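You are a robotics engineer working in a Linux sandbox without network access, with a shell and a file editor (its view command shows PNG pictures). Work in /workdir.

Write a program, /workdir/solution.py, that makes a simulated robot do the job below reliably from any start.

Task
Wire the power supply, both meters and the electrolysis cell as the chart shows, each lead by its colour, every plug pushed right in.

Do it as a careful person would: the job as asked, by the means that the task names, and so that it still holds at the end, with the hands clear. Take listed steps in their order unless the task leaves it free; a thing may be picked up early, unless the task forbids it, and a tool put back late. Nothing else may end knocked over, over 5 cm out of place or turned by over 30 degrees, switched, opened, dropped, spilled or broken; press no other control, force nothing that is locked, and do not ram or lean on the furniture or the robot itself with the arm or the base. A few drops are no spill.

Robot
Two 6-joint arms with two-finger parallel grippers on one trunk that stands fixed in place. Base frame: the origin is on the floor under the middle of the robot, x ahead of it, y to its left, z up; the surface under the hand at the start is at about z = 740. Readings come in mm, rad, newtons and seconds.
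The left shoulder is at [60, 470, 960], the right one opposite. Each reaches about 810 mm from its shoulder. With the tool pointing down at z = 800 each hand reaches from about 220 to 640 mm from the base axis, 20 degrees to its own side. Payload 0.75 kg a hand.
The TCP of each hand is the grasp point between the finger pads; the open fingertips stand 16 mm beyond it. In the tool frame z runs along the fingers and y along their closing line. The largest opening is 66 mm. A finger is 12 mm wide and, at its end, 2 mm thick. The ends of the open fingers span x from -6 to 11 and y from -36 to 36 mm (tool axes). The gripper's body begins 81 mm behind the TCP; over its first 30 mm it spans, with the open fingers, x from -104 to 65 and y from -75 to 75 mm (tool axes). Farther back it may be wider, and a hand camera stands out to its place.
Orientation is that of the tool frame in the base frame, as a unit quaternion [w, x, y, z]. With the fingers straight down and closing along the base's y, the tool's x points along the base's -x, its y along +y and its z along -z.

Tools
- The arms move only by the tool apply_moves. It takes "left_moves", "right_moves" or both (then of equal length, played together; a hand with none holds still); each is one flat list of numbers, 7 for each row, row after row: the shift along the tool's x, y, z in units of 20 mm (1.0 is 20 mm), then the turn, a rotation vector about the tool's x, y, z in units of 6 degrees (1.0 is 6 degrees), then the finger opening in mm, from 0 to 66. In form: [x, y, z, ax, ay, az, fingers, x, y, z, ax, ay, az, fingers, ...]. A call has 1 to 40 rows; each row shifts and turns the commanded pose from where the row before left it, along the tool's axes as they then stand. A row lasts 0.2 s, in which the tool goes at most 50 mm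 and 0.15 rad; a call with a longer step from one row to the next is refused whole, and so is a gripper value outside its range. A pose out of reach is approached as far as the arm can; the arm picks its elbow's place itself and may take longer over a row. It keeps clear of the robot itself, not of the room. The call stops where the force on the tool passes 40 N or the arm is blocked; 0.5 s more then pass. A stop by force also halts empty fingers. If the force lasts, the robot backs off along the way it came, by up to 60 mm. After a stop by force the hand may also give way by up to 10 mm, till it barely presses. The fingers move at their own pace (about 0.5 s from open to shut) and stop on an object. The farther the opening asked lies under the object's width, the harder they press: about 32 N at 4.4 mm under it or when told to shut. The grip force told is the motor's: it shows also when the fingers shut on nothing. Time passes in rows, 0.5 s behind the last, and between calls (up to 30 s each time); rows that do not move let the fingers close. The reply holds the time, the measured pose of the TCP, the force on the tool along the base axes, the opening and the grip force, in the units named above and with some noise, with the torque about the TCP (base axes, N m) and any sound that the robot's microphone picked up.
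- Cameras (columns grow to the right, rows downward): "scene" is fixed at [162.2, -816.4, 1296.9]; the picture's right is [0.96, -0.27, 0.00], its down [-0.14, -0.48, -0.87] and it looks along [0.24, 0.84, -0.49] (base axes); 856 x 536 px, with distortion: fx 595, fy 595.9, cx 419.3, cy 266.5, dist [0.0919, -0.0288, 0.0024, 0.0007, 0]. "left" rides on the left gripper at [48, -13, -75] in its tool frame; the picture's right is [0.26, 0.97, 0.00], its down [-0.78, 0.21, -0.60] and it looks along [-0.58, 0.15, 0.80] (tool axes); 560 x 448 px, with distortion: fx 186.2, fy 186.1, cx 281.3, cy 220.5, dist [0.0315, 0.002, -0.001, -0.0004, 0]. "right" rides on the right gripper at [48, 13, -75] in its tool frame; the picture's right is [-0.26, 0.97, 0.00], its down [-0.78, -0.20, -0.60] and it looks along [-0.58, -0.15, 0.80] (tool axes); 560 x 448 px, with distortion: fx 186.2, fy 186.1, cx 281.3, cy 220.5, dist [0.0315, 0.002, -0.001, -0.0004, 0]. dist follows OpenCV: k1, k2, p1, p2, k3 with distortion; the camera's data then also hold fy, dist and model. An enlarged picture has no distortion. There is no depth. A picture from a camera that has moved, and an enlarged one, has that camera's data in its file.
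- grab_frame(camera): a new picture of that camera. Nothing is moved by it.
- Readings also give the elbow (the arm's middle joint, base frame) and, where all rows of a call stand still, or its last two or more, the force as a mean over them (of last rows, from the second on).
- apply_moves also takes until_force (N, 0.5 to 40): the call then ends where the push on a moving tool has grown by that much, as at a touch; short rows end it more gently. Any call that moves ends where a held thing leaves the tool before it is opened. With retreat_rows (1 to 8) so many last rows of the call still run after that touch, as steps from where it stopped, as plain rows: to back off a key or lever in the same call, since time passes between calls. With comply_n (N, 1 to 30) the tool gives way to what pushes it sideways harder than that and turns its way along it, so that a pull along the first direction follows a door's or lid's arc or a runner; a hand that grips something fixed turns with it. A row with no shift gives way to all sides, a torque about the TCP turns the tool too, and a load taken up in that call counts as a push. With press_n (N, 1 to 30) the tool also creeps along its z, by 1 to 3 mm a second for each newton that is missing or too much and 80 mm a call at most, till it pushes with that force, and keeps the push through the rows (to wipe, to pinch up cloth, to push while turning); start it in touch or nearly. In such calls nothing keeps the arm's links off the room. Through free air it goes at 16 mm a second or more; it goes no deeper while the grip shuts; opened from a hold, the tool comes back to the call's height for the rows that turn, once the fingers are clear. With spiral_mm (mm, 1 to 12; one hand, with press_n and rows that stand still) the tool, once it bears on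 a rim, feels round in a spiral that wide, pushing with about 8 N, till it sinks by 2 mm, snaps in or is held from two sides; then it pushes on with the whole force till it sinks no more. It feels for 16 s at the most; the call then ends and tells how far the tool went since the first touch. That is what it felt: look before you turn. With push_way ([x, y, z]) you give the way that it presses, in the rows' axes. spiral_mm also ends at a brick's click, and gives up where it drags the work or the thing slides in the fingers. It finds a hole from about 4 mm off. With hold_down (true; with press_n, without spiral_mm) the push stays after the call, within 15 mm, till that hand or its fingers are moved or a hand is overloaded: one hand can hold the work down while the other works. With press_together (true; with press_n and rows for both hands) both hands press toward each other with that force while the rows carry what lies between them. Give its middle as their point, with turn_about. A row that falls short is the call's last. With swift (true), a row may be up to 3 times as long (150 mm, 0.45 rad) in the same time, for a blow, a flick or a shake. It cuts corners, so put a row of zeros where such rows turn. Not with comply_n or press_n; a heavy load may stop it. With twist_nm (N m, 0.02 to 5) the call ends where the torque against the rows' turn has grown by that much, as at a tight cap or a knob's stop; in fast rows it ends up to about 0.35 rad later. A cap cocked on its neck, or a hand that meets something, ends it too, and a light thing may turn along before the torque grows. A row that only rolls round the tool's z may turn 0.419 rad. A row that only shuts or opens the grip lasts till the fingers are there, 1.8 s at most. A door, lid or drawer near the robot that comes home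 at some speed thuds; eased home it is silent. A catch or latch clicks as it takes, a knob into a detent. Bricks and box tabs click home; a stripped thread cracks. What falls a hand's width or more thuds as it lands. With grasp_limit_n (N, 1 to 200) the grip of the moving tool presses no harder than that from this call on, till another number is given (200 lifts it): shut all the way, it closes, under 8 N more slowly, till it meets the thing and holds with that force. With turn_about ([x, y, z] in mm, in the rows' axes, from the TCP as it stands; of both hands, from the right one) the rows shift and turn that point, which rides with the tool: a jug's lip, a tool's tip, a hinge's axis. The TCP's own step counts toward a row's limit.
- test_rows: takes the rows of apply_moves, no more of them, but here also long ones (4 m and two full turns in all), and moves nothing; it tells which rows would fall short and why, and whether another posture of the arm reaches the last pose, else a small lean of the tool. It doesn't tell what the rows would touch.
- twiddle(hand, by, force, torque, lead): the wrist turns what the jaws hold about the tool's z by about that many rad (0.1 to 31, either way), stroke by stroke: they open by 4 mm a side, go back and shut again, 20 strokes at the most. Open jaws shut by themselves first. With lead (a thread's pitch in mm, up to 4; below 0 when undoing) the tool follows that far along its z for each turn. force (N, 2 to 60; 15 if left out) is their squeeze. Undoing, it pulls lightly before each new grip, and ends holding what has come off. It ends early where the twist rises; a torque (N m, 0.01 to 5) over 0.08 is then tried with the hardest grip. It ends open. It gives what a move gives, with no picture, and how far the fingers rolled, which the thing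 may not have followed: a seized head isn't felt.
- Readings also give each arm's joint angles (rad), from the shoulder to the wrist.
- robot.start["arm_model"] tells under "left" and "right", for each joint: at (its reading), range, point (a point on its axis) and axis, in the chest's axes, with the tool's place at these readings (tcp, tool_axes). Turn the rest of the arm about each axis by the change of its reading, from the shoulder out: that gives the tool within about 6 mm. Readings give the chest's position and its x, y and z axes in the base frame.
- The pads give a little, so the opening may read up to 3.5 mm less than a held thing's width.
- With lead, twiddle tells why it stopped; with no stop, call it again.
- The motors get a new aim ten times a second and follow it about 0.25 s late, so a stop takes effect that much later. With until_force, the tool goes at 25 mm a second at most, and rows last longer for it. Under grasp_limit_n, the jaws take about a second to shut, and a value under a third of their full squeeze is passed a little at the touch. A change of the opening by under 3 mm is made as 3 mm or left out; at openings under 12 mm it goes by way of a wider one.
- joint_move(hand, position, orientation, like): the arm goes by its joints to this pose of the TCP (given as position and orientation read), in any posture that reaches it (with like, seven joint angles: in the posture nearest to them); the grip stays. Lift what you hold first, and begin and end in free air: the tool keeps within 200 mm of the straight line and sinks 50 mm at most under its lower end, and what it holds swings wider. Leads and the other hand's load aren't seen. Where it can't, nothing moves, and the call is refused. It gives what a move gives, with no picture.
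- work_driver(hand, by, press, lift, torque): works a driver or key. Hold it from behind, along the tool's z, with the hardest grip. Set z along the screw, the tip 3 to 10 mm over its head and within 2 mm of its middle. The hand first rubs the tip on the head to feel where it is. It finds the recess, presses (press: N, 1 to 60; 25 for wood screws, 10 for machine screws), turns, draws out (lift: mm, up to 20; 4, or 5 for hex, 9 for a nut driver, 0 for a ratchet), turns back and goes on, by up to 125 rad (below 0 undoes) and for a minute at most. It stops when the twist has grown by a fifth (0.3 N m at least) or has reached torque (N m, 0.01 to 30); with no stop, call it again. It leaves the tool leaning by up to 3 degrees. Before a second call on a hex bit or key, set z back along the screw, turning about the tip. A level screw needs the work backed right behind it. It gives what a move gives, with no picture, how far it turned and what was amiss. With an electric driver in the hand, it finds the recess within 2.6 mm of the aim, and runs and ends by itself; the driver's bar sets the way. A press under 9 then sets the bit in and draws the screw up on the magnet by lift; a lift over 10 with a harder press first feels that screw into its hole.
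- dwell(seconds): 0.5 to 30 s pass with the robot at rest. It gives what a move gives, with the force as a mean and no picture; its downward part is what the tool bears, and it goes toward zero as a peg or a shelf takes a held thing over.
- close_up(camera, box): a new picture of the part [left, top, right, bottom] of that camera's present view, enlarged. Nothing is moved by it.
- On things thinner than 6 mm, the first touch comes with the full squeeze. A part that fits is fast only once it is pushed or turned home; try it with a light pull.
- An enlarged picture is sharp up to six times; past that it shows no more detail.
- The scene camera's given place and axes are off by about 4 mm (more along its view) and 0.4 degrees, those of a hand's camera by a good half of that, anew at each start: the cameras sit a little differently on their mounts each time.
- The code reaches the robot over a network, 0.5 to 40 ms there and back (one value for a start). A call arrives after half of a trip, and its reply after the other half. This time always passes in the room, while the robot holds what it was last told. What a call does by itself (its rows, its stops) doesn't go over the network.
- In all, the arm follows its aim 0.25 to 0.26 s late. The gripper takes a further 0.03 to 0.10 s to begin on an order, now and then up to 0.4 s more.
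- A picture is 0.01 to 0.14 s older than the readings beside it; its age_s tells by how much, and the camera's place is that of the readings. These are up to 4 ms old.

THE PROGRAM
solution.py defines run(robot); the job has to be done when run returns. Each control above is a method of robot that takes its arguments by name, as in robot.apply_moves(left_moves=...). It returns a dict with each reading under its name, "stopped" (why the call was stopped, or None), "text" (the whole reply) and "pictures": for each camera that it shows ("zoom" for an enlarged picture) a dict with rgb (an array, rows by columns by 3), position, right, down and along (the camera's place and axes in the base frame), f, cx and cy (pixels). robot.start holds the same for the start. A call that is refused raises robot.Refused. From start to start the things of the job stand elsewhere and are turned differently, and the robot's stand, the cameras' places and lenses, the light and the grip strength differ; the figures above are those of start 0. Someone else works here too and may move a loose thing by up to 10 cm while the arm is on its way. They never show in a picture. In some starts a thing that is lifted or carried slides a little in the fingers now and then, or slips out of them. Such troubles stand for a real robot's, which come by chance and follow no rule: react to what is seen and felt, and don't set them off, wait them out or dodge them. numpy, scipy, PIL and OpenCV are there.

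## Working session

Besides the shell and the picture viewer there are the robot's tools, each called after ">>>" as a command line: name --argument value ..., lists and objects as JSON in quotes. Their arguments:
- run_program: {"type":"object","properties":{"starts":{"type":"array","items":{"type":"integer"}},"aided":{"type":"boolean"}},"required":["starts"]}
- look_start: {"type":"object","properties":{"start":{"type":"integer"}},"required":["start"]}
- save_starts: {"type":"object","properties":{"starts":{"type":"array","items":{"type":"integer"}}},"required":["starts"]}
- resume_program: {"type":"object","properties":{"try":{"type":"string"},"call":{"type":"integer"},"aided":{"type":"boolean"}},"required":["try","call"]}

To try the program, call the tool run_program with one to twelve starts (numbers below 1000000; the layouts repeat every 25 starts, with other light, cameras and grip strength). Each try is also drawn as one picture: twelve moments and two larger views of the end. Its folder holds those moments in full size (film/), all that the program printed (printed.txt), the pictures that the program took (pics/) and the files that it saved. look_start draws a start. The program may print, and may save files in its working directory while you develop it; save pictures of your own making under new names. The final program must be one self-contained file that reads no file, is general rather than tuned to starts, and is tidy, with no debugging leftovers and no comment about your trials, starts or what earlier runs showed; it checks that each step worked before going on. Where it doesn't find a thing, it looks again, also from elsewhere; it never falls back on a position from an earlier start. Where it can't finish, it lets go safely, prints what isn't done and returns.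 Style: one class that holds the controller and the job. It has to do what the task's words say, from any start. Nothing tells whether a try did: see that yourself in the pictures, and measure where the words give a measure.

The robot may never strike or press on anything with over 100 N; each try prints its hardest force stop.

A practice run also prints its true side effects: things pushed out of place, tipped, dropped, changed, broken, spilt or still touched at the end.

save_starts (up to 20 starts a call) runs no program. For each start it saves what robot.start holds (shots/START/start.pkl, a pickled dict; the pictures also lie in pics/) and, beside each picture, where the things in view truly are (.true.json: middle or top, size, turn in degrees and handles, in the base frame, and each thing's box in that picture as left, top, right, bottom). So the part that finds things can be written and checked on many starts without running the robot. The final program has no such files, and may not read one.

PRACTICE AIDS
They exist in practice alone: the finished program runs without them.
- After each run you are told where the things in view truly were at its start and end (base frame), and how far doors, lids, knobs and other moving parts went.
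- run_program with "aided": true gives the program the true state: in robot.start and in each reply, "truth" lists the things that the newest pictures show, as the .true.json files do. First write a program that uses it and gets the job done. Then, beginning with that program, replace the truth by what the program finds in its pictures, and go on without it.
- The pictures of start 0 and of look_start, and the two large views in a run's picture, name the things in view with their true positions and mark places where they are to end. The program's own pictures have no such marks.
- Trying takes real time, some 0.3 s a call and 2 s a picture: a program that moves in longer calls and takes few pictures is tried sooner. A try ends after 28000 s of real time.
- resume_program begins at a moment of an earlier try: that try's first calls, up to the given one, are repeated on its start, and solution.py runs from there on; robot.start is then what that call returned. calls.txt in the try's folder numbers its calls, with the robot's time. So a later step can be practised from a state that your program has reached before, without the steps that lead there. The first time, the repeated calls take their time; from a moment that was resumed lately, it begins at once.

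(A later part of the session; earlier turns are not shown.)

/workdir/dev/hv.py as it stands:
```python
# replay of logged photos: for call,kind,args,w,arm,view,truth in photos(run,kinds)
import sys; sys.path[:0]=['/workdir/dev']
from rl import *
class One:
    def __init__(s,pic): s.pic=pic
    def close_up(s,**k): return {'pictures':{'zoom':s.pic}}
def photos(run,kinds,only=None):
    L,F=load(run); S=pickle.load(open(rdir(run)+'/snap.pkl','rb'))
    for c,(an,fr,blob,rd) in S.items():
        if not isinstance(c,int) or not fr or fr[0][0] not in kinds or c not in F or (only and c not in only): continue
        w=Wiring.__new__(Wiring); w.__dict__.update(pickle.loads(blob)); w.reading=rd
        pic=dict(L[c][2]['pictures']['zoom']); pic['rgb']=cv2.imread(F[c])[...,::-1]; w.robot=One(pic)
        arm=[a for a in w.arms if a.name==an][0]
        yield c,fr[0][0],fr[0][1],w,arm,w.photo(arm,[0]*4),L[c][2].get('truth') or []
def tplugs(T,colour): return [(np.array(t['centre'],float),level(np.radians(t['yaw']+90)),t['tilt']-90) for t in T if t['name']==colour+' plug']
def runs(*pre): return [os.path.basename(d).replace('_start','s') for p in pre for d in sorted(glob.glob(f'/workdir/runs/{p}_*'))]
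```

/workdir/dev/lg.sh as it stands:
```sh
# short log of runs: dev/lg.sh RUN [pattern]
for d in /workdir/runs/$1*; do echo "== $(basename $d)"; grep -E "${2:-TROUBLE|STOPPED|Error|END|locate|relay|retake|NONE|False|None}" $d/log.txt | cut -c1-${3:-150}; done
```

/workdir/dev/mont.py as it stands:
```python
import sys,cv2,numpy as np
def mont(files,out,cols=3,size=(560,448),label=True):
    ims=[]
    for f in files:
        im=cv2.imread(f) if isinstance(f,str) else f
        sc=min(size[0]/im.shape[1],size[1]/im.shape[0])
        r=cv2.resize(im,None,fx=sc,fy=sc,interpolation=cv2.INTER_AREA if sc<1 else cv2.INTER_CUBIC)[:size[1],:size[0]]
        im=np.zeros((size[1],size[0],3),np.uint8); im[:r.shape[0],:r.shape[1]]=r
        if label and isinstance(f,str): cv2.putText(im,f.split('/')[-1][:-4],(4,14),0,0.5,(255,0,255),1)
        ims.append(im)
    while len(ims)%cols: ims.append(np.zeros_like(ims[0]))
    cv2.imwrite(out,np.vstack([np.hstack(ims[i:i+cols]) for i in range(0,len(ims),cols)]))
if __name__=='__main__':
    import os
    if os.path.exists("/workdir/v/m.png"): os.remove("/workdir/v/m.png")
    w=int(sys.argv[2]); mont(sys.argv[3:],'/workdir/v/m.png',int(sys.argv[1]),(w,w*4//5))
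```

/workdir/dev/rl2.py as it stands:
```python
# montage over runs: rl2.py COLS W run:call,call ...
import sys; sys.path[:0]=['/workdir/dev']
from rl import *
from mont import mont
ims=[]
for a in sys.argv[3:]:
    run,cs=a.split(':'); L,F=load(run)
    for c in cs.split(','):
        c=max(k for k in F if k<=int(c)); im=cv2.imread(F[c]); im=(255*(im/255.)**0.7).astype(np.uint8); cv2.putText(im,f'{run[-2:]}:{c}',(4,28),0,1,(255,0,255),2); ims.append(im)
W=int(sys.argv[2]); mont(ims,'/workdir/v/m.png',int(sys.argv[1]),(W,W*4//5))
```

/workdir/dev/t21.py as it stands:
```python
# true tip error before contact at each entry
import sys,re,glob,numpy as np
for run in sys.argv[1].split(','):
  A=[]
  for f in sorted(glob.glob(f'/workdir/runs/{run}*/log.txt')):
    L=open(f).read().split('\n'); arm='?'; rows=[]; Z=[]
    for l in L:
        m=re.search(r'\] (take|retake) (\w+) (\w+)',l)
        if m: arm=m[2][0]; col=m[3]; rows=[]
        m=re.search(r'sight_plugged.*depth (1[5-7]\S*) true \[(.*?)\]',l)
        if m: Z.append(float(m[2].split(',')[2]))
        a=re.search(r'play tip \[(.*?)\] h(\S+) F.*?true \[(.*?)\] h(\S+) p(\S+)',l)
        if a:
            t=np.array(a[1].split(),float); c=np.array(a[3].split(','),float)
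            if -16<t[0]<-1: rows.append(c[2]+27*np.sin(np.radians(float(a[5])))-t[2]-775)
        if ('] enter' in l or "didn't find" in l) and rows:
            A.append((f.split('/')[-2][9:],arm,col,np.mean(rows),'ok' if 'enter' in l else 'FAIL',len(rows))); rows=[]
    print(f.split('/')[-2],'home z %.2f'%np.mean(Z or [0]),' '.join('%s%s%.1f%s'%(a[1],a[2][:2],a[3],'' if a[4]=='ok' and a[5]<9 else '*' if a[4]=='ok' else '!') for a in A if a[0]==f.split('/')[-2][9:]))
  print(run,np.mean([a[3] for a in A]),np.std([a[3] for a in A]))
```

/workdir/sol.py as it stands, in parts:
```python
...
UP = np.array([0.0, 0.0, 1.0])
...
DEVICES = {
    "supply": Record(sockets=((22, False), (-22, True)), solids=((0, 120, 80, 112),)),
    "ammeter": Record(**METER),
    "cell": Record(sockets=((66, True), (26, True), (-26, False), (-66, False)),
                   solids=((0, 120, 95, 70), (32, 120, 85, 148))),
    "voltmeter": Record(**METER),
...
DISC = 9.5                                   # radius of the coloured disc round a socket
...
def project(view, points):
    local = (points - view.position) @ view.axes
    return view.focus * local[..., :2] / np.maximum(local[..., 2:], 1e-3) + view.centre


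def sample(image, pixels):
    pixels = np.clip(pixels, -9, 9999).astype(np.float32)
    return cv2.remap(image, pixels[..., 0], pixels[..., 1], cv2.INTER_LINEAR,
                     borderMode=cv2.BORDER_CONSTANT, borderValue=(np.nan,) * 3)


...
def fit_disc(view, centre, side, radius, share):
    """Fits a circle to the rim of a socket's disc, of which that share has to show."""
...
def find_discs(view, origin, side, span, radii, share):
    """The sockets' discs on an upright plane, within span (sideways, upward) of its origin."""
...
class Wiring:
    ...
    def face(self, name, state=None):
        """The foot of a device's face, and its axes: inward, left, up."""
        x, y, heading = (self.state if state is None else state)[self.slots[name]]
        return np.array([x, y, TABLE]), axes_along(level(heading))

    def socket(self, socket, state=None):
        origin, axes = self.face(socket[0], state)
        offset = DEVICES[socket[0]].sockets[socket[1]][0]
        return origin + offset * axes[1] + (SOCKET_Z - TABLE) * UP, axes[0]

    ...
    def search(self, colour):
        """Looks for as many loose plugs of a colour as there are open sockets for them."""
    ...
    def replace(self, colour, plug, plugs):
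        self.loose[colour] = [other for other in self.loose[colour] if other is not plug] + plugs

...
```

```bash
cd /workdir && sed -i '/^import matplotlib/,$d' dev/t23.py && python3 dev/t21.py 024 | cut -c1-260; python3 dev/t23.py 024; grep -E "play|sight_|take" runs/024_start3/log.txt | grep -A42 -m1 "take left green" | cut -c1-170
```

```text
024_start10 home z 775.00 rgr-0.1 lre0.0 lre0.8 lbl0.5 rbl-0.8 rgr-0.3 rbl-0.0 rbl0.5 rye0.1! lye0.2
024_start109 home z 775.00 rbl0.3 rgr-10.5! lye-0.9! rgr-0.5 rgr-0.2 rye-0.8! rye-0.8! lye-0.9! rye-1.2! lye-0.7! lye-0.7! rye-1.0 lye-1.2! lye-1.2! lye-1.1!
024_start118 home z 775.00 rbl-0.8 rgr-0.2 lbl-0.1 rgr0.8 rbl-0.0 rbl0.2 lye-1.1! rye-0.3 lye0.3 lre0.1 lre0.1
024_start123 home z 775.00 rgr-0.7* rgr0.4 rye-1.1! rye-1.0! lye-0.8! lre-0.3 lre0.8 lbl-0.1 rbl-1.4! rbl-0.9! rbl-1.2! rbl-1.1! rbl-0.9! rbl-1.4! rbl-1.0! rbl-1.2! rbl-0.8!
024_start129 home z 775.00 rgr-1.1! rgr-0.7! rgr-10.0! rgr-0.5! rgr-0.6! lbl1.8! rgr-12.6! rgr-0.6! rgr-0.5* rye-0.7! rye-0.6! rye-0.6!
024_start16 home z 775.00 rgr-1.1* rbl-0.2 rbl-0.8 rgr-0.4 rye-0.8! lye1.1 rye-0.9 lre-0.7 lre-0.2 lbl-0.6 rbl-1.2!
024_start3 home z 775.00 rbl0.5 lgr-1.2! rgr-0.7! rgr-0.9! rgr-0.8! rgr-1.0! rbl-0.6 rgr-0.6! rgr-0.8! rgr-0.8* rgr-0.2 lye-0.8! lye-0.3! lye-0.7! lye-0.9! lye-0.6!
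024_start7 home z 775.00 lye-1.2! rbl-0.8! rye-0.3! rbl-0.8 rbl0.1
024 -0.829817459584731 1.9227212838130188
l True 15 bias [0.35 0.12] [0.48 0.49] at contact [0.31 1.26] [0.61 0.66] dF [-4.   1.3 -0.9]
l False 82 bias [ 0.86 -0.84] [0.92 0.41] at contact [-0.03  0.19] [0.7 0.6] dF [-2.1  0.8  0.9]
r True 29 bias [-0.33 -0.31] [0.44 0.51] at contact [-0.29  0.66] [0.61 0.52] dF [-4.7 -1.9  0.5]
r False 195 bias [-0.98 -1.6 ] [0.83 3.49] at contact [-0.35 -0.64] [0.68 3.61] dF [-2.3 -0.8  0.8]
[119 170s] take left green (25, 0, 0, 0) width 10.7 grip 27.8
[121 174s] play tip [-25.5  -1.   -0.9] h0.7 F [-4.2, 8.4, 1.1] w 10.5 true [435.0, -25.0, 772.0] h0 p0 true [485. -53.] 0
[122 174s] sight_sockets [('cel', 1, 0.6)] moved [ 0.1 -0.6  0. ] hand [-0.3  1.6 -1.9] now [482.6 -46.5   0.5] true [485. -53.] 0
[123 177s] play tip [-14.9  -0.1   0.9] h1.1 F [-4.0, 5.8, 0.8] w 10.5 true [446.0, -26.0, 775.0] h0 p0 true [485. -53.] 0
[124 177s] sight_held [440.4 -21.2 776. ] h1.2 p0.1 true [446.0, -26.0, 775.0] h0 p0 change [ 0.1  0.  -0.1] [-0.1 -0.1 -0.1] pad [ 2.2 -0.7 11.9]
[125 177s] sight_sockets [('cel', 1, 0.54)] moved [-0.1 -0.2 -0.1] hand [0.3 0.4 0.3] now [482.5 -46.7   0.4] true [485. -53.] 0
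[126 178s] play tip [-13.1   0.    1.1] h0.9 F [-6.3, 8.8, 1.5] w 10.5 true [448.0, -26.0, 775.0] h0 p0 true [485. -53.] 0
[127 178s] play tip [-10.5   1.    1. ] h0.9 F [-5.9, 9.6, 1.7] w 10.5 true [450.0, -25.0, 775.0] h0 p0 true [485. -53.] 0
[128 179s] play tip [-9.  -0.4  0.3] h0.9 F [-5.4, 8.6, 2.3] w 10.5 true [452.0, -26.0, 774.0] h0 p0 true [485. -53.] 0
[129 180s] play tip [-6.7  0.2  0.9] h1.1 F [-6.2, 9.9, 1.5] w 10.5 true [454.0, -26.0, 775.0] h0 p0 true [485. -53.] 0
[130 181s] play tip [-4.3 -0.5  1.5] h1.1 F [-6.5, 9.0, 1.7] w 10.5 true [456.0, -26.0, 776.0] h0 p0 true [485. -53.] 0
[131 181s] sight_sockets [('cel', 1, 0.46)] moved [ 0.1 -0.2 -0.1] hand [ 0.   0.4 -0.1] now [482.6 -47.    0.4] true [485. -53.] 0
[132 182s] play tip [-2.5  0.3  1. ] h1.0 F [-7.5, 9.7, 2.0] w 10.5 true [458.0, -26.0, 775.0] h0 p0 true [485. -53.] 0
[133 182s] play tip [-0.9  0.   1.8] h0.8 F [-6.4, 10.0, 2.2] w 10.5 true [459.0, -26.0, 776.0] h0 p0 true [485. -53.] 0
[134 183s] play tip [ 0.5 -0.8  1.3] h0.8 F [-7.1, 9.7, 1.7] w 10.5 true [461.0, -27.0, 775.0] h0 p0 true [485. -53.] 0
[135 184s] play tip [ 0.6 -0.9  1.2] h0.9 F [-8.7, 10.8, 3.4] w 10.5 true [461.0, -27.0, 775.0] h0 p0 true [485. -53.] 0
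[136 185s] play tip [ 0.7 -0.9  1.2] h0.8 F [-9.3, 10.0, 3.1] w 10.5 true [461.0, -27.0, 775.0] h0 p0 true [485. -53.] 0
[137 185s] play tip [ 0.7 -0.9  1.2] h0.8 F [-9.8, 11.5, 4.2] w 10.5 true [461.0, -27.0, 775.0] h0 p-1 true [485. -53.] 0
[138 185s] sight_sockets [('cel', 1, 0.47)] moved [0.4 0.1 0. ] hand [ 0.1 -0.1 -0.1] now [483.  -46.8   0.4] true [485. -53.] 0
[139 188s] play tip [-11.6  -0.5  -5.1] h0.6 F [6.5, -10.6, -3.5] w 10.5 true [449.0, -26.0, 769.0] h0 p0 true [485. -53.] 0
[140 190s] play tip [-15.7   0.5   0.7] h0.6 F [-5.6, 9.3, 2.1] w 10.5 true [445.0, -26.0, 775.0] h0 p0 true [485. -53.] 0
[141 190s] sight_held [439.7 -20.6 776.2] h0.9 p0.3 true [445.0, -26.0, 775.0] h0 p0 change [ 0.1  0.2 -0.5] [-0.1 -0.3 -0.3] pad [ 2.2 -0.7 11.9]
[142 190s] sight_sockets [('cel', 1, 0.57)] moved [ 0.  -0.  -0.1] hand [ 0.2 -0.3 -0. ] now [483.  -46.9   0.3] true [485. -53.] 0
[143 191s] play tip [-13.3   0.2   1.2] h0.6 F [-6.8, 9.9, 1.2] w 10.5 true [448.0, -26.0, 775.0] h0 p0 true [485. -53.] 0
[144 192s] play tip [-10.8   0.2   2.2] h0.7 F [-5.7, 9.0, 1.8] w 10.5 true [451.0, -26.0, 776.0] h0 p0 true [485. -53.] 0
[145 193s] play tip [-8.6 -0.3  1.3] h0.7 F [-5.8, 10.0, 0.1] w 10.5 true [453.0, -26.0, 775.0] h0 p0 true [485. -53.] 0
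[146 194s] play tip [-6.2  0.2  2.4] h0.7 F [-5.9, 9.5, 1.4] w 10.5 true [455.0, -26.0, 776.0] h0 p0 true [485. -53.] 0
[147 194s] play tip [-4.6  0.2  1.9] h0.6 F [-6.7, 9.6, 1.7] w 10.5 true [456.0, -26.0, 776.0] h0 p0 true [485. -53.] 0
[148 194s] sight_sockets [('cel', 1, 0.44)] moved [ 0.  -0.2 -0. ] hand [0.1 0.4 0. ] now [483.  -47.1   0.3] true [485. -53.] 0
[149 195s] play tip [-2.3  0.1  2.6] h0.6 F [-5.8, 9.7, 1.4] w 10.5 true [459.0, -26.0, 776.0] h0 p0 true [485. -53.] 0
[150 196s] play tip [-1.3 -0.1  1.9] h0.5 F [-6.0, 9.4, 2.1] w 10.5 true [460.0, -27.0, 775.0] h0 p0 true [485. -53.] 0
[151 197s] play tip [-0.1 -0.7  1.5] h0.6 F [-6.7, 9.9, 1.3] w 10.5 true [461.0, -27.0, 775.0] h0 p0 true [485. -53.] 0
[152 198s] play tip [ 0.4 -0.8  1.6] h0.5 F [-8.1, 9.7, 1.4] w 10.5 true [461.0, -27.0, 775.0] h0 p0 true [485. -53.] 0
[153 198s] play tip [ 1.  -0.6  1.4] h0.6 F [-9.0, 10.8, 1.3] w 10.5 true [462.0, -27.0, 775.0] h0 p0 true [485. -53.] 0
[154 199s] play tip [ 1.1 -0.6  1.4] h0.6 F [-6.4, 6.2, 2.1] w 10.5 true [462.0, -27.0, 775.0] h0 p0 true [485. -53.] 0
[155 199s] sight_sockets [('cel', 1, 0.49)] moved [ 0.2 -0.3 -0. ] hand [ 0.1  0.2 -0. ] now [483.2 -47.3   0.3] true [485. -53.] 0
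[156 201s] play tip [-10.6  -1.3  -4.9] h0.4 F [7.5, -11.9, -1.4] w 10.5 true [451.0, -28.0, 769.0] h0 p-1 true [485. -53.] 0
[157 204s] play tip [-15.9   1.3   1.2] h0.6 F [-5.6, 8.6, 1.3] w 10.5 true [446.0, -26.0, 775.0] h0 p-1 true [485. -53.] 0
[158 204s] sight_held [440.6 -20.5 776.1] h0.7 p-0.6 true [446.0, -26.0, 775.0] h0 p-1 change [-0.2 -0.1  0.4] [-0.   0.3 -0.1] pad [ 2.2 -0.7 11.9]
[159 204s] sight_sockets [('cel', 1, 0.6)] moved [-0. -0. -0.] hand [ 0.1 -0.2 -0.1] now [483.2 -47.3   0.2] true [485. -53.] 0
[160 205s] play tip [-12.8   0.5   1.7] h0.6 F [-6.6, 9.1, 0.9] w 10.5 true [448.0, -26.0, 776.0] h0 p-1 true [485. -53.] 0
[161 206s] play tip [-10.9   1.3   0.1] h0.6 F [-5.8, 8.8, 1.4] w 10.5 true [450.0, -25.0, 774.0] h0 p-1 true [485. -53.] 0
[162 207s] play tip [-8.8  0.8  0.8] h0.5 F [-6.6, 9.8, 0.6] w 10.5 true [452.0, -26.0, 775.0] h0 p-1 true [485. -53.] 0
```

```bash
cd /workdir && cat > dev/t23.py <<'E'
# each approach: bias (true - estimated tip) before contact; true and estimated depth where it ended
import sys,re,glob,numpy as np
OFF={'supply':(22,-22),'ammeter':(24,-24),'cell':(66,26,-26,-66),'voltmeter':(24,-24)}
def approaches(f):
    R=[]; arm='?'; tr=[]; so=None; on=False; col=''; n=0
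    def flush(ok):
        pre=[t for t in tr if -16<t[1][0]<-1.5]
        if pre and max(t[0][0] for t in tr)>-3:
            R.append(dict(arm=arm,col=col,so=so,n=n,ok=ok,bias=np.mean([t[1]-t[0] for t in pre],0),est=tr[-1][0],true=tr[-1][1],F=tr[-1][2]-pre[-1][2]))
        tr.clear()
    for l in open(f):
        m=re.search(r'\] (take|retake) (\w+) (\w+)',l)
        if m: arm=m[2][0]; col=m[3]; tr.clear(); on=m[1]=='take'
        m=re.search(r"sight_sockets \[\('(\w+)', (\d)",l)
        if m: so=(next(k for k in OFF if k.startswith(m[1])),int(m[2]))
        a=re.search(r'\[(\d+) .*play tip \[(.*?)\] h(\S+) F \[(.*?)\].*?true \[(.*?)\] h(\S+) p(\S+) true \[(.*?)\] (\S+)',l)
        if a and on:
            t=np.array(a[2].split(),float); c=np.array(a[5].split(','),float); d=np.array(a[8].split(),float); yaw=np.radians(float(a[9]))
            tip=c+27*np.array([1,np.radians(float(a[6])),np.radians(float(a[7]))])
            true=np.array([(tip[:2]-d)@[np.cos(yaw),np.sin(yaw)],(tip[:2]-d)@[-np.sin(yaw),np.cos(yaw)]-OFF[so[0]][so[1]],tip[2]-775])
            if tr and t[0]<tr[-1][0][0]-4: flush(False)
            n=int(a[1])
            if abs(true[1])<8 and abs(true[2])<15: tr.append((t,true,np.array(a[4].split(','),float)))
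        if '] enter' in l: flush(True); on=False
    return R
if __name__=='__main__':
  np.set_printoptions(precision=1,suppress=True)
  for f in sorted(sum([glob.glob(f'/workdir/runs/{r}*/log.txt') for r in sys.argv[1].split(',')],[])):
    R=approaches(f); s=f.split('/')[-2].replace('start','')
    for arm in 'lr':
        A=[r for r in R if r['arm']==arm and abs(r['bias'][2])<4]
        if A:
            B=np.array([r['bias'] for r in A]); ok=[r['true'][0] for r in A if r['ok']]; no=[r['true'][0] for r in A if not r['ok']]
            s+=f" | {arm} {B.mean(0)} sd {B.std(0)} ok {len(ok)} fail {len(no)} (in: {sum(x>2.7 for x in no)})"
    print(s)
E
python3 dev/t23.py 020,021,024
```

```text
020_10 | l [-1.9 -0.5  1.9] sd [1.3 0.2 0.3] ok 3 fail 0 (in: 0) | r [-2.3  0.4  1.8] sd [0.6 0.2 0.6] ok 4 fail 0 (in: 0)
020_11 | l [-1.2 -0.1  1.5] sd [0.5 0.4 0.4] ok 6 fail 0 (in: 0) | r [-2.1  0.2  1.5] sd [0.1 0.4 0.1] ok 3 fail 0 (in: 0)
020_17 | l [-1.3 -0.2  1.4] sd [0.9 0.4 0.3] ok 6 fail 0 (in: 0) | r [-0.9 -0.2  1.4] sd [1.5 0.3 0.3] ok 4 fail 0 (in: 0)
020_19 | l [-1.1  0.4  1.6] sd [1.1 0.5 0.4] ok 5 fail 0 (in: 0) | r [-2.2  0.2  1.4] sd [0.9 0.2 0.5] ok 5 fail 0 (in: 0)
020_20 | l [-2.2 -0.1  1.8] sd [0.9 0.4 0.5] ok 5 fail 0 (in: 0) | r [-2.   0.4  1.7] sd [0.9 0.4 0.5] ok 5 fail 0 (in: 0)
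020_23 | l [-1.4 -0.1  1.7] sd [0. 0. 0.] ok 1 fail 0 (in: 0) | r [0.2 0.3 0.9] sd [2.2 0.4 0.8] ok 5 fail 3 (in: 2)
021_10 | l [ 0.5  0.  -0.2] sd [0.7 0.2 0.5] ok 4 fail 1 (in: 0) | r [ 1.  -0.  -0.3] sd [1.  0.3 0.3] ok 5 fail 0 (in: 0)
021_11 | l [ 1.3  0.3 -0.1] sd [0.5 0.6 0.2] ok 5 fail 0 (in: 0) | r [ 0.1 -0.3 -0.1] sd [1.4 0.5 0.3] ok 5 fail 0 (in: 0)
021_19 | l [ 1.6  0.5 -0.3] sd [0.7 0.5 0.3] ok 5 fail 1 (in: 1) | r [ 0.5 -0.2 -0.2] sd [0.5 0.2 0.3] ok 5 fail 0 (in: 0)
021_23 | l [0.3 0.1 0.1] sd [0.4 0.3 0.3] ok 4 fail 0 (in: 0) | r [ 3.2 -0.5 -0.4] sd [1.3 0.5 0.3] ok 6 fail 11 (in: 7)
021_3 | l [ 1.8 -0.1 -0.8] sd [0.6 0.3 0.2] ok 1 fail 14 (in: 0) | r [ 2.1 -0.6 -0.5] sd [1.1 0.2 0.4] ok 2 fail 11 (in: 1)
021_7
024_10 | l [0.3 0.4 0.4] sd [0.7 0.3 0.3] ok 4 fail 0 (in: 0) | r [ 1.3 -0.5 -0.5] sd [1.4 0.6 0.5] ok 5 fail 3 (in: 3)
024_109 | l [ 4.3  1.6 -0.9] sd [1.1 0.7 0.3] ok 0 fail 31 (in: 27) | r [ 3.5 -0.7 -0.8] sd [1.2 0.4 0.4] ok 4 fail 17 (in: 11)
024_118 | l [ 2.1 -0.2 -0.7] sd [1.4 0.6 0.6] ok 4 fail 6 (in: 0) | r [ 0.1 -0.1 -0.1] sd [1.  0.4 0.4] ok 6 fail 0 (in: 0)
024_123 | l [ 2.7  1.2 -0.3] sd [1.5 0.9 0.5] ok 3 fail 4 (in: 3) | r [ 4.  -1.6 -1. ] sd [1.  0.9 0.4] ok 2 fail 50 (in: 42)
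024_129 | l [ 6.2 -1.4  2.9] sd [0. 0. 0.] ok 0 fail 1 (in: 1) | r [ 1.8 -0.8 -0.7] sd [0.6 0.6 0.3] ok 1 fail 56 (in: 15)
024_16 | l [ 0.2  0.2 -0.2] sd [1.8 0.6 0.7] ok 4 fail 0 (in: 0) | r [ 3.  -0.8 -0.9] sd [1.4 0.5 0.4] ok 5 fail 10 (in: 8)
024_3 | l [ 2.7  0.3 -0.7] sd [0.4 0.3 0.3] ok 0 fail 36 (in: 22) | r [ 3.  -0.4 -0.7] sd [0.7 0.2 0.3] ok 4 fail 39 (in: 29)
024_7 | l [ 5.6  1.7 -1.3] sd [0.8 0.5 0.3] ok 0 fail 4 (in: 3) | r [ 3.3 -0.4 -0.4] sd [0.9 0.2 0.4] ok 2 fail 11 (in: 8)
```

```bash
cd /workdir/dev && cat > t27.py <<'E'
from t23 import *
np.set_printoptions(precision=1,suppress=True)
R=[dict(r,run=f.split('/')[-2]) for f in sorted(glob.glob('/workdir/runs/02[014]*/log.txt')) for r in approaches(f)]
R=[r for r in R if abs(r['bias'][2])<4]
for ok in (True,False):
    d=np.array([r['true'][0] for r in R if r['ok']==ok]); print(ok,dict(zip(*[x.tolist() for x in np.unique(np.round(d).astype(int),return_counts=True)])))
# outcome map by true offset: own side / above; cell = in/all
from collections import defaultdict
M=defaultdict(lambda:[0,0])
for r in R:
    t=r['est']+r['bias']; k=(int(np.round(t[2]*1.5)),int(np.round(1.5*t[1]*(1 if r['arm']=='l' else -1)))); M[k][1]+=1; M[k][0]+=r['true'][0]>2.7
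print('     ',' '.join('%6.1f'%(j/1.5) for j in range(-4,6)))
for i in range(5,-5,-1): print('%5.1f'%(i/1.5),' '.join('%6s'%('%d/%d'%tuple(M[i,j]) if M[i,j][1] else '') for j in range(-4,6)))
for r in [r for r in R if r['run']=='024_start129'][:14]: print(r['n'],r['arm'],r['col'],r['so'],'est',r['est'],'true',r['true'],'F',r['F'])
E
python3 t27.py; cd ..; grep -m8 "sight_sockets" runs/024_start129/log.txt | cut -c1-60
```

```text
True {0: 2, 1: 6, 2: 6, 3: 20, 4: 41, 5: 46, 6: 11, 8: 1, 9: 5}
False {-1: 3, 0: 9, 1: 56, 2: 54, 3: 69, 4: 91, 5: 27}
        -2.7   -2.0   -1.3   -0.7    0.0    0.7    1.3    2.0    2.7    3.3
  3.3                                                                      
  2.7    1/1                                                               
  2.0                  0/1                  0/3           0/1              
  1.3                         0/3    0/7    0/5                            
  0.7           0/1    0/3    4/4   7/15   5/12    3/3                     
  0.0           1/2    6/9  32/39 92/114  41/54  10/10                  1/1
 -0.7    0/1           1/6  28/39  22/33  15/16    1/1    1/1              
 -1.3           0/1    5/8   7/14   6/12    1/3    3/4                     
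 -2.0                  0/2    2/4    4/5    1/3                            
 -2.7                         1/2    1/2           1/1                     
85 r green ('cell', 1) est [-0.2  1.4  0.8] true [ 2.5 -0.1 -0.5] F [-0.1  4.   2.3]
101 r green ('cell', 1) est [-0.3  1.4  1. ] true [ 2.5 -0.1 -0.5] F [0.  2.9 0.2]
116 r green ('cell', 1) est [-1.1  0.9  0.8] true [ 1.5 -0.2 -0.5] F [ 0.1  2.2 -0.4]
132 r green ('cell', 1) est [0.3 1.7 1.1] true [2.4 0.4 0.5] F [-3.7  1.   3.2]
146 r green ('cell', 1) est [-2.   1.3 -0. ] true [ 0.5 -0.3 -1.5] F [-2.6 -1.1  2.6]
161 r green ('cell', 1) est [-1.7  0.8  2.2] true [ 0.5 -0.3  1. ] F [ 0.7  3.  -1.4]
230 r green ('cell', 1) est [0.2 1.5 0.4] true [ 2.5 -0.6 -0.5] F [-2.5  0.7  1.6]
246 r green ('cell', 1) est [1.  1.4 0.9] true [ 2.5 -0.1  0.5] F [-1.7 -1.  -0.5]
261 r green ('cell', 1) est [-0.8  0.4  1.1] true [ 0.6 -1.3  0. ] F [0.2 1.7 0.1]
278 r green ('cell', 1) est [1.7 1.4 0.5] true [3.5 0.  0. ] F [-0.5 -0.2  0.1]
294 r green ('cell', 1) est [0.9 1.3 0.4] true [ 2.5 -0.1  0.5] F [-2.6 -0.1  3.2]
309 r green ('cell', 1) est [-2.   0.7  1.9] true [-0.6 -0.   2. ] F [-2.8 -0.7  0.1]
377 r green ('cell', 1) est [0.7 0.9 0.2] true [ 2.5 -0.1  0. ] F [ 0.2  4.7 -0.8]
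393 r green ('cell', 1) est [0.1 0.7 1. ] true [ 1.5 -0.2  0. ] F [-2.  -0.4 -2. ]
[50 89s] sight_sockets [('cel', 0, 1.0), ('cel', 1, 1.0), ('
[71 113s] sight_sockets [('cel', 1, 0.76)] moved [-0.4 -0.3 
[74 116s] sight_sockets [('cel', 1, 0.67)] moved [ 0.  -0.1 
[80 119s] sight_sockets [('cel', 1, 0.47)] moved [-0.1 -0.1 
[86 123s] sight_sockets [('cel', 1, 0.51)] moved [-0.4 -0.  
[90 128s] sight_sockets [('cel', 1, 0.62)] moved [-0.1 -0.  
[96 132s] sight_sockets [('cel', 1, 0.46)] moved [ 0. -0. -0
[102 136s] sight_sockets [('cel', 1, 0.51)] moved [ 0.3 -0. 
```

```bash
cd /workdir && python3 dev/rl2.py 4 320 024s129:71,73,80,86 024s3:122,124,131,138 024s123:100,200,300,400; python3 dev/t17.py 024 all | cut -c1-125
```

```text
10 120 r volt 0 n 8 T d 16.5 | dev yaw 0 -> 0 slid 14,-4 | plug h 1 -> 1 p 0 tip 29.7 -3.9 -0.1
10 216 l supp 1 n 5 T d 14.1 | dev yaw 2 -> 2 slid 0,0 | plug h 2 -> 2 p 1 tip 14.3 -0.5 0.1
10 276 l amme 0 n 11 T d 15.6 | dev yaw -1 -> 0 slid 16,1 | plug h -1 -> 1 p 1 tip 27.9 0.8 0.2
10 332 l supp 0 n 6 T d 16.3 | dev yaw 2 -> 2 slid 0,0 | plug h 2 -> 2 p 0 tip 15.7 -0. 0.3
10 387 r cell 2 n 7 T d 15.1 | dev yaw 0 -> 0 slid 1,0 | plug h -1 -> 0 p 1 tip 14.1 0.8 0.4
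10 482 r cell 1 n 7 T d 15.9 | dev yaw 0 -> 0 slid 0,0 | plug h 0 -> 1 p 0 tip 14.8 0.3 0.2
10 563 r cell 3 n 6 T d 16.1 | dev yaw 0 -> 0 slid 0,0 | plug h 1 -> 1 p 0 tip 15.9 0.3 -0.
10 616 r volt 1 n 6 T d 16.5 | dev yaw 0 -> 0 slid 0,-1 | plug h 0 -> 1 p 0 tip 17.2 -0.9 -1.
10 984 l amme 1 n 10 T d 16.4 | dev yaw 0 -> 0 slid 0,1 | plug h -2 -> -1 p 0 tip 16.3 1.7 0.8
109 109 r volt 1 n 12 T d 15.2 | dev yaw 4 -> 3 slid 14,4 | plug h 4 -> 3 p -2 tip 28.5 5.8 2.2
109 451 r cell 1 n 6 T d 16.1 | dev yaw 3 -> 2 slid 1,1 | plug h 3 -> 3 p 1 tip 14.1 1.5 1.3
109 511 r volt 0 n 12 T d 16.1 | dev yaw 3 -> 1 slid 3,3 | plug h 3 -> 2 p -1 tip 18.3 1.7 0.6
109 1470 r cell 0 n 9 T d 16.2 | dev yaw 2 -> -1 slid 10,1 | plug h 2 -> 1 p 0 tip 27.5 -0.2 2.4
118 87 r cell 2 n 5 T d 16.1 | dev yaw 4 -> 4 slid 0,0 | plug h 4 -> 5 p 2 tip 14.4 0.5 0.6
118 144 r cell 1 n 7 T d 15.8 | dev yaw 4 -> 4 slid 0,0 | plug h 5 -> 5 p 2 tip 15.7 0.3 0.1
118 203 l supp 0 n 7 T d 16.0 | dev yaw -1 -> -1 slid 0,0 | plug h -1 -> -1 p 0 tip 15.6 -0.9 0.7
118 262 r volt 0 n 9 T d 16.4 | dev yaw 0 -> 0 slid 1,0 | plug h 1 -> 1 p -1 tip 15.6 -0.6 1.7
118 317 r cell 3 n 8 T d 16.7 | dev yaw 4 -> 4 slid 0,0 | plug h 4 -> 5 p -1 tip 15.9 0.1 1.8
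118 371 r volt 1 n 7 T d 15.2 | dev yaw 0 -> 0 slid 0,0 | plug h 1 -> 1 p 0 tip 14.5 -0.4 -0.5
118 569 r cell 0 n 7 T d 16.6 | dev yaw 4 -> 3 slid 2,2 | plug h 5 -> 4 p 0 tip 19.3 0.9 1.4
118 627 l amme 1 n 11 T d 16.2 | dev yaw 3 -> 0 slid 13,12 | plug h 2 -> -1 p 0 tip 24.2 10.4 0.4
118 679 l supp 1 n 6 T d 15.0 | dev yaw -1 -> -1 slid 0,0 | plug h 0 -> -1 p -1 tip 16.2 -0.5 -0.8
118 733 l amme 0 n 7 T d 16.3 | dev yaw 0 -> -1 slid 1,2 | plug h 0 -> 0 p -1 tip 15.9 1.4 0.9
123 142 r cell 1 n 8 T d 15.7 | dev yaw 4 -> 2 slid 4,3 | plug h 4 -> 3 p 1 tip 18.8 1.8 2.1
123 200 r volt 0 n 10 T d 16.4 | dev yaw 4 -> 0 slid 6,6 | plug h 5 -> 1 p 0 tip 22.6 5.2 -0.1
123 670 l amme 0 n 6 T d 14.9 | dev yaw 0 -> 0 slid 1,0 | plug h 1 -> 0 p 1 tip 15.8 0.7 0.5
123 723 l supp 1 n 8 T d 15.2 | dev yaw 4 -> 5 slid 1,-1 | plug h 5 -> 4 p -2 tip 17.3 -0.2 -0.3
123 780 l supp 0 n 7 T d 15.9 | dev yaw 5 -> 5 slid 0,0 | plug h 3 -> 5 p -1 tip 15.5 0.2 0.8
129 1355 r cell 1 n 6 T d 16.4 | dev yaw -7 -> -7 slid 0,0 | plug h -7 -> -7 p 0 tip 15.4 1.2 0.5
16 111 r cell 1 n 5 T d 15.7 | dev yaw 0 -> 0 slid 1,0 | plug h -1 -> 0 p -1 tip 13.6 0.8 1.9
16 168 r volt 1 n 10 T d 15.7 | dev yaw -6 -> 2 slid 10,-13 | plug h -6 -> 0 p 1 tip 26.1 -10.6 -0.2
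16 262 r cell 3 n 7 T d 15.2 | dev yaw 0 -> 0 slid 0,0 | plug h 0 -> 0 p 0 tip 16.4 0.5 1.
16 317 r volt 0 n 8 T d 15.9 | dev yaw 1 -> 0 slid 1,1 | plug h 2 -> 1 p -1 tip 17. 1.6 1.
16 507 l amme 1 n 11 T d 15.7 | dev yaw 2 -> 0 slid 7,5 | plug h 2 -> -1 p 1 tip 24.7 4.2 -0.3
16 583 r cell 0 n 7 T d 15.1 | dev yaw 0 -> 0 slid 0,0 | plug h 0 -> 2 p -2 tip 13.5 -0.5 2.
16 637 l supp 1 n 7 T d 15.7 | dev yaw 3 -> 4 slid 1,-1 | plug h 2 -> 4 p 1 tip 14.2 -1.2 0.7
16 688 l amme 0 n 6 T d 14.7 | dev yaw 0 -> 0 slid 0,0 | plug h -1 -> 0 p 2 tip 14.1 -0.1 0.3
16 1081 l supp 0 n 6 T d 16.1 | dev yaw 4 -> 4 slid 0,0 | plug h 2 -> 3 p 1 tip 14.6 0.4 0.1
3 90 r volt 1 n 7 T d 15.9 | dev yaw 2 -> 4 slid 2,-3 | plug h 3 -> 3 p 0 tip 17.4 -1.6 -0.1
3 876 r cell 3 n 5 T d 15.9 | dev yaw 0 -> 0 slid 0,0 | plug h 0 -> 0 p 0 tip 14.8 0.6 0.2
3 1310 r cell 1 n 9 T d 15.6 | dev yaw 0 -> 0 slid 0,0 | plug h -1 -> 1 p 1 tip 16.4 0.8 0.2
3 1364 r volt 0 n 8 T d 16.5 | dev yaw 4 -> 0 slid 3,5 | plug h 3 -> 0 p 0 tip 19. 4.8 0.2
7 866 r cell 3 n 9 T d 17.2 | dev yaw 0 -> 0 slid 1,0 | plug h 0 -> 1 p -1 tip 16.7 -0.3 2.6
7 927 r volt 1 n 13 T d 16.4 | dev yaw -3 -> 0 slid 14,-6 | plug h -3 -> 0 p 1 tip 26.9 -3.8 0.7
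```

View /workdir/v/m.png

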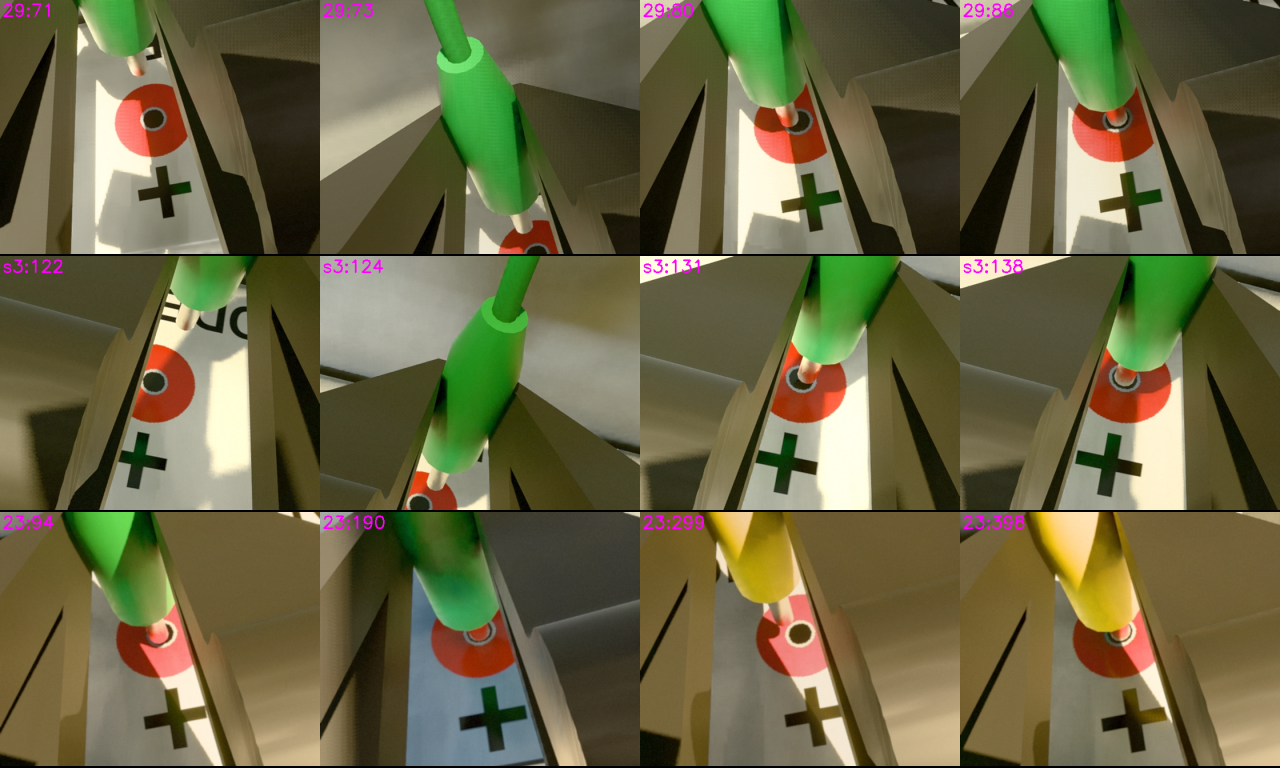

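```bash
cd /workdir && python3 - <<'E'
import re,glob
for f in sorted(glob.glob('runs/024*/log.txt')):
    L=open(f).read().split('\n'); out=[]
    for i,l in enumerate(L):
        if '] enter' in l:
            D=[float(re.search(r'tip \[\s*(\S+)',l)[1])]
            for x in L[i+1:i+9]:
                m=re.search(r'play tip \[\s*(\S+)',x)
                if m: D.append(float(m[1]))
                if '] push' in x: break
            out.append(' '.join('%.0f'%d for d in D[:5]))
    print(f[9:17],' | '.join(out))
E
sh dev/lg.sh 024 'STOPPED|TEXT.*(thud|slip|left the|reach)' 150 | head -40
```

```text
start10/ 4 6 7 16 22 | 4 9 10 11 14 | 4 6 11 12 18 | 4 9 10 11 12 | 4 7 8 8 8 | 3 7 9 9 10 | 5 9 10 11 12 | 5 8 11 12 13 | 4 8 10 10 11
start109 5 13 16 16 16 | 3 6 8 9 10 | 5 8 11 12 13 | 3 6 7 8 9
start118 7 9 9 10 14 | 4 8 10 11 12 | 5 8 10 11 11 | 4 7 8 8 9 | 4 9 9 10 10 | 4 6 9 11 12 | 4 9 10 11 12 | 3 5 10 12 22 | 5 9 10 12 13 | 4 8 10 11 11
start123 3 6 7 7 8 | 5 10 12 12 14 | 4 9 10 11 11 | 5 10 11 12 12 | 4 9 10 10 11
start129 3 8 9 10 12
start16/ 3 6 8 9 14 | 3 9 11 13 14 | 4 8 10 10 11 | 4 8 10 11 12 | 3 7 12 13 17 | 3 4 8 9 10 | 5 8 9 10 10 | 3 8 10 10 11 | 4 8 9 10 11
start3/l 4 9 11 12 13 | 4 8 10 10 15 | 2 7 8 9 9 | 4 7 8 9 11
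start7/l 3 7 9 10 10 | 4 7 9 11 15
== 024_start10
   STOPPED 1176 stopped in row 1 (right hand): the force on the tool passed its limit at 40
== 024_start109
   TEXT 54 ['left hand out of reach, approached as far as the arm can: row 22 (row 22: joint 6 at its end (1 is at the shoulder); short by 2.0 mm and 
== 024_start118
== 024_start123
== 024_start129
== 024_start16
   STOPPED 189 stopped in row 1 (right hand): the force on the tool passed its limit at 50
   STOPPED 506 stopped in row 5 (left hand): the arm was blocked; the commanded pose is no
   STOPPED 998 stopped in row 1 (left hand): the force on the tool passed its limit at 40 
   STOPPED 1416 stopped in row 1 (right hand): the held thing left the tool; the commanded 
== 024_start3
   STOPPED 1309 stopped in row 4 (right hand): the arm was blocked; the commanded pose is n
== 024_start7
```

```bash
cd /workdir && for p in "16 189" "16 998" "16 1416" "10 1176" "109 54"; do set -- $p; echo "== $p"; grep -B5 -A2 -E "^   (STOPPED|TEXT) $2 " runs/024_start$1/log.txt | cut -c1-200; done
```

```text
== 16 189
[172 221s] sight_sockets [('vol', 0, 1.0), ('vol', 1, 0.65)] moved [ 0.9 -8.4  6. ] hand [-0.1  0.8  0.6] now [ 482.4 -349.7   -0. ] true [ 485. -356.] 1
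[173 221s] sight_plugged blue ('voltmeter', 1) depth 15.7 true [474.0, -380.0, 775.0] h1 p0
[175 224s] search blue calls 2 [ 419.8 -289.6  745.9] h1.8 p-0.1 true [418.0, -292.0, 746.0] h2 p0
[177 229s] sight_sockets [('cel', 2, 1.0), ('cel', 3, 1.0)] moved [ 0.6  0.4 -0.2] hand [-0.5 -0.4  1.1] now [ 482.1 -147.    -0.6] true [ 486. -153.] 0
[179 232s] sight_loose blue [ 409.2 -285.4  745.8] h1.3 p-0.3 true [418.0, -292.0, 746.0] h2 p0 
   STOPPED 189 stopped in row 1 (right hand): the force on the tool passed its limit at 50
[189] TROUBLE the right arm was stopped
[193 249s] search blue calls 2 [ 419.3 -289.9  745.9] h2.4 p-0.1 true [418.0, -292.0, 746.0] h2 p0
== 16 998
[974 1262s] sight_sockets NONE [('supply', 0)] moved [0. 0. 0.] hand [0. 0. 0.] now [478.7 196.4   3.4] true [481.1 190.8] 4
[974] TROUBLE the socket of the supply isn't where it was
[985 1283s] search black calls 6 [389.7 261.5 746. ] h19.6 p0.0 true [397.0, 253.0, 746.0] h19 p0 | [ 399.6 -264.9  745.9] h-17.3 p-0.3 true [400.0, -264.0, 746.0] h-18 p0
[985 1283s] plan_relay ('supply', 0) left (25, 0, 0, 7) from [389.7 261.5 746. ] h19.6 p0.0 to [387.4 231.5 746. ] h0.0 p0.0
[987 1291s] sight_loose black [393.3 258.9 745.9] h14.8 p-0.1 true [397.0, 253.0, 746.0] h19 p0 
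   STOPPED 998 stopped in row 1 (left hand): the force on the tool passed its limit at 40 
[998] TROUBLE the left arm was stopped
[1006 1318s] search black calls 6 [389.2 261.9 746. ] h21.8 p0.1 true [397.0, 253.0, 746.0] h19 p0 | [ 399.8 -265.2  745.9] h-17.8 p-0.4 true [400.0, -264.0, 746.0] h-18 p0
== 16 1416
[1411 1816s] sight_held [ 439.5 -181.   779.4] h0.8 p2.8 true [454.0, -194.0, 767.0] h-19 p22 change [ 0.3  0.3 -2.9] [ 0.1 -3.2  0.4] pad [1.5 1.1 9.1]
[1412 1818s] play tip [-14.7  -0.3   0.8] h1.2 F [-4.2, -3.5, 1.4] w 10.1 true [454.0, -194.0, 763.0] h-16 p19 true [ 476.3 -162.3] 6
[1413 1818s] sight_held [ 440.5 -181.7  776.1] h1.0 p-1.6 true [454.0, -194.0, 763.0] h-16 p19 change [ 0.4  0.  -0.3] [0.  1.2 0.1] pad [1.5 1.1 9.1]
[1414 1818s] sight_sockets [('cel', 2, 0.54)] moved [-0.  -0.1 -0. ] hand [ 0.   0.2 -0. ] now [ 481.7 -154.4    2. ] true [ 476.3 -162.3] 6
[1415 1819s] play tip [-14.8   0.1  -0.4] h0.7 F [-6.4, -5.0, 2.5] w 9.9 true [454.0, -193.0, 763.0] h-17 p19 true [ 476.3 -162.3] 6
   STOPPED 1416 stopped in row 1 (right hand): the held thing left the tool; the commanded 
[1416 1821s] play tip [-10.    0.5   2.4] h0.8 F [-1.3, -0.8, 0.7] w 0.0 true [452.0, -194.0, 748.0] h-5 p-11 true [ 476.3 -162.3] 6
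[1416] TROUBLE the right arm was stopped
== 10 1176
[1146 1698s] sight_loose yellow [504.3 -64.4 745.9] h44.2 p-0.5 true [502.0, -62.0, 748.0] h40 p-11 OVERLAIN
[1163] TROUBLE something is in the fingers' way at the yellow plug
[1165 1721s] search yellow calls 2 [504.8 -65.8 745.9] h45.7 p-0.1 true [501.0, -61.0, 748.0] h41 p-11
[1167 1725s] sight_sockets [('cel', 0, 1.0), ('cel', 1, 0.53)] moved [-0.2  0.2 -0.1] hand [ 0.4 -0.4 -0.4] now [ 536.2 -106.4   -0.7] true [ 536. -103.] 0
[1169 1728s] sight_loose yellow [507.  -63.7 746.1] h43.6 p0.1 true [501.0, -61.0, 748.0] h41 p-11 
   STOPPED 1176 stopped in row 1 (right hand): the force on the tool passed its limit at 40
[1176] TROUBLE the right arm was stopped
[1219 1825s] search yellow calls 41 [504.6 -55.3 746. ] h41.3 p-0.0 true [500.0, -53.0, 748.0] h39 p-15
== 109 54
[42 68s] search green calls 5 [ 461.  -143.5  745.9] h8.2 p-0.3 true [457.0, -149.0, 746.0] h6 p0 | [447.6 -30.7 745.9] h8.4 p-0.2 true [445.0, -40.0, 746.0] h6 p0
[44 71s] search blue calls 2 [ 423.4 -261.1  745.9] h-33.3 p-0.1 true [418.0, -267.0, 746.0] h-34 p0 | [ 376.9 -335.6  745.9] h-28.2 p-0.2 true [371.0, -340.0, 746.0] h-28 p0
[47 78s] search yellow calls 3 [453.2 116.4 745.9] h-6.2 p-0.1 true [457.0, 119.0, 746.0] h-7 p0 | [440.9  15.1 745.9] h-6.2 p-0.1 true [444.0, 19.0, 746.0] h-7 p0
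[49 82s] search red calls 2 [389.7 232.4 746. ] h17.3 p0.0 true [394.0, 236.0, 746.0] h17 p0 | [359.4 330.3 746.1] h17.4 p0.0 true [365.0, 332.0, 746.0] h17 p0
[51 87s] sight_sockets [('sup', 0, 1.0), ('sup', 1, 1.0)] moved [ 0.6  0.7 -0. ] hand [ 0.1 -0.5 -6.7] now [514.  260.   -5.5] true [521.3 264.3] -6
   TEXT 54 ['left hand out of reach, approached as far as the arm can: row 22 (row 22: joint 6 at its end (1 is at the shoulder); short by 2.0 mm and 0.07 rad)']
[54] TROUBLE the left arm was stopped
[57 106s] sight_sockets [('vol', 0, 1.0), ('vol', 1, 1.0)] moved [-2.5 -1.2 -0.2] hand [ 1.2  0.6 -3.4] now [ 522.2 -277.9    3.2] true [ 519.1 -289.2] 4
```

```bash
cd /workdir/dev && cat > t28.py <<'E'
from hv import *
from multiprocessing import Pool
import copy
G=(1,1.6,2.2,3.5)
def job(run):
    out=[]
    for c,k,a,w,arm,view,T in photos(run,['sight_sockets']):
        if 'sockets' not in a or len(a['sockets'])<2 or len(out)>11: continue
        S=a['sockets']; side=w.face(S[0][0])[1][1]; D={}
        for so in S:
            d=find_discs(view,w.socket(so)[0],side,(16,16),(8.8,DISC,10.2),0.8)
            if d: D[so]=d[0]
        if len(D)<2: continue
        (s0,d0),*_,(s1,d1)=D.items(); true=DEVICES[s0[0]].sockets[s0[1]][0]-DEVICES[s0[0]].sockets[s1[1]][0]
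        r=[]
        for g in G:
            v=copy.copy(view); v.rgb=255*(view.rgb/255)**g
            e=[fit_disc(v,d.centre,side,DISC*np.linalg.norm(d.centre-view.position)/np.linalg.norm(d.place-view.position),0.8) for d in (d0,d1)]
            r.append(100*((e[0].place-e[1].place)@side/true-1) if all(e) else np.nan)
        ang=np.arange(24)*np.pi/12; P=d0.centre+12.5*(np.outer(np.cos(ang),side)+np.outer(np.sin(ang),UP))
        out.append((np.nanmedian(sample(view.rgb,project(view,P)[None])[0,:,1]),*r))
    return run,np.array(out)
O=Pool(2).map(job,runs('020','024'))
for run,A in O: print(run,len(A),'face %3d..%3d'%(A[:,0].min(),A[:,0].max()),'bias%',np.nanmean(A[:,1:],0),'sd',np.nanstd(A[:,1:],0))
A=np.vstack([a for _,a in O])
for lo,hi in ((0,100),(100,150),(150,200),(200,230),(230,256)):
    m=(A[:,0]>=lo)&(A[:,0]<hi); print(lo,m.sum(),np.nanmean(A[m,1:],0),np.nanstd(A[m,1:],0))
E
python3 t28.py
```

```text
020s10 7 face  89..167 bias% [-0.1 -1.  -1.6 -2.5] sd [1.  0.8 0.7 0.7]
020s11 6 face  82..172 bias% [-0.3 -1.1 -1.6 -2.4] sd [0.7 0.7 0.7 0.7]
020s17 7 face  79..130 bias% [-0.8 -1.6 -2.2 -3. ] sd [0.4 0.3 0.2 0.2]
020s19 6 face 175..245 bias% [-1.1 -1.7 -2.2 -2.9] sd [0.5 0.5 0.5 0.5]
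020s20 6 face  89..172 bias% [-0.8 -1.6 -2.2 -2.9] sd [0.4 0.3 0.2 0.2]
020s23 6 face 113..194 bias% [-0.7 -1.5 -2.  -2.8] sd [0.8 0.7 0.7 0.7]
024s10 6 face  72..133 bias% [-0.6 -1.6 -2.3 -3.2] sd [1.1 0.8 0.6 0.4]
024s109 12 face 109..227 bias% [ 0.2 -0.4 -0.9 -1.7] sd [0.5 0.5 0.6 0.8]
024s118 7 face  90..144 bias% [-1.4 -2.1 -2.7 -3.5] sd [0.4 0.3 0.3 0.2]
024s123 12 face  87..246 bias% [ 0.8 -0.1 -0.9 -1.9] sd [0.7 0.6 0.5 0.3]
024s129 10 face 100..156 bias% [ 0.4 -0.3 -0.9 -1.8] sd [0.4 0.4 0.4 0.3]
024s16 9 face 190..245 bias% [ 0.6 -0.4 -1.1 -2.1] sd [0.8 0.6 0.4 0.3]
024s3 12 face  84..242 bias% [ 0.9 -0.3 -1.1 -2.1] sd [0.7 0.5 0.5 0.5]
024s7 12 face  68..254 bias% [-0.3 -0.5 -1.  -1.7] sd [0.8 0.4 0.5 0.4]
0 12 [-1.1 -1.7 -2.2 -2.9] [0.7 0.6 0.6 0.6]
100 38 [-0.4 -1.1 -1.7 -2.6] [0.8 0.7 0.7 0.7]
150 32 [ 0.  -0.8 -1.4 -2.2] [0.9 0.8 0.8 0.8]
200 19 [ 0.7 -0.3 -1.  -2.1] [0.8 0.6 0.5 0.4]
230 17 [ 0.3 -0.5 -1.  -1.9] [0.9 0.8 0.7 0.7]
```

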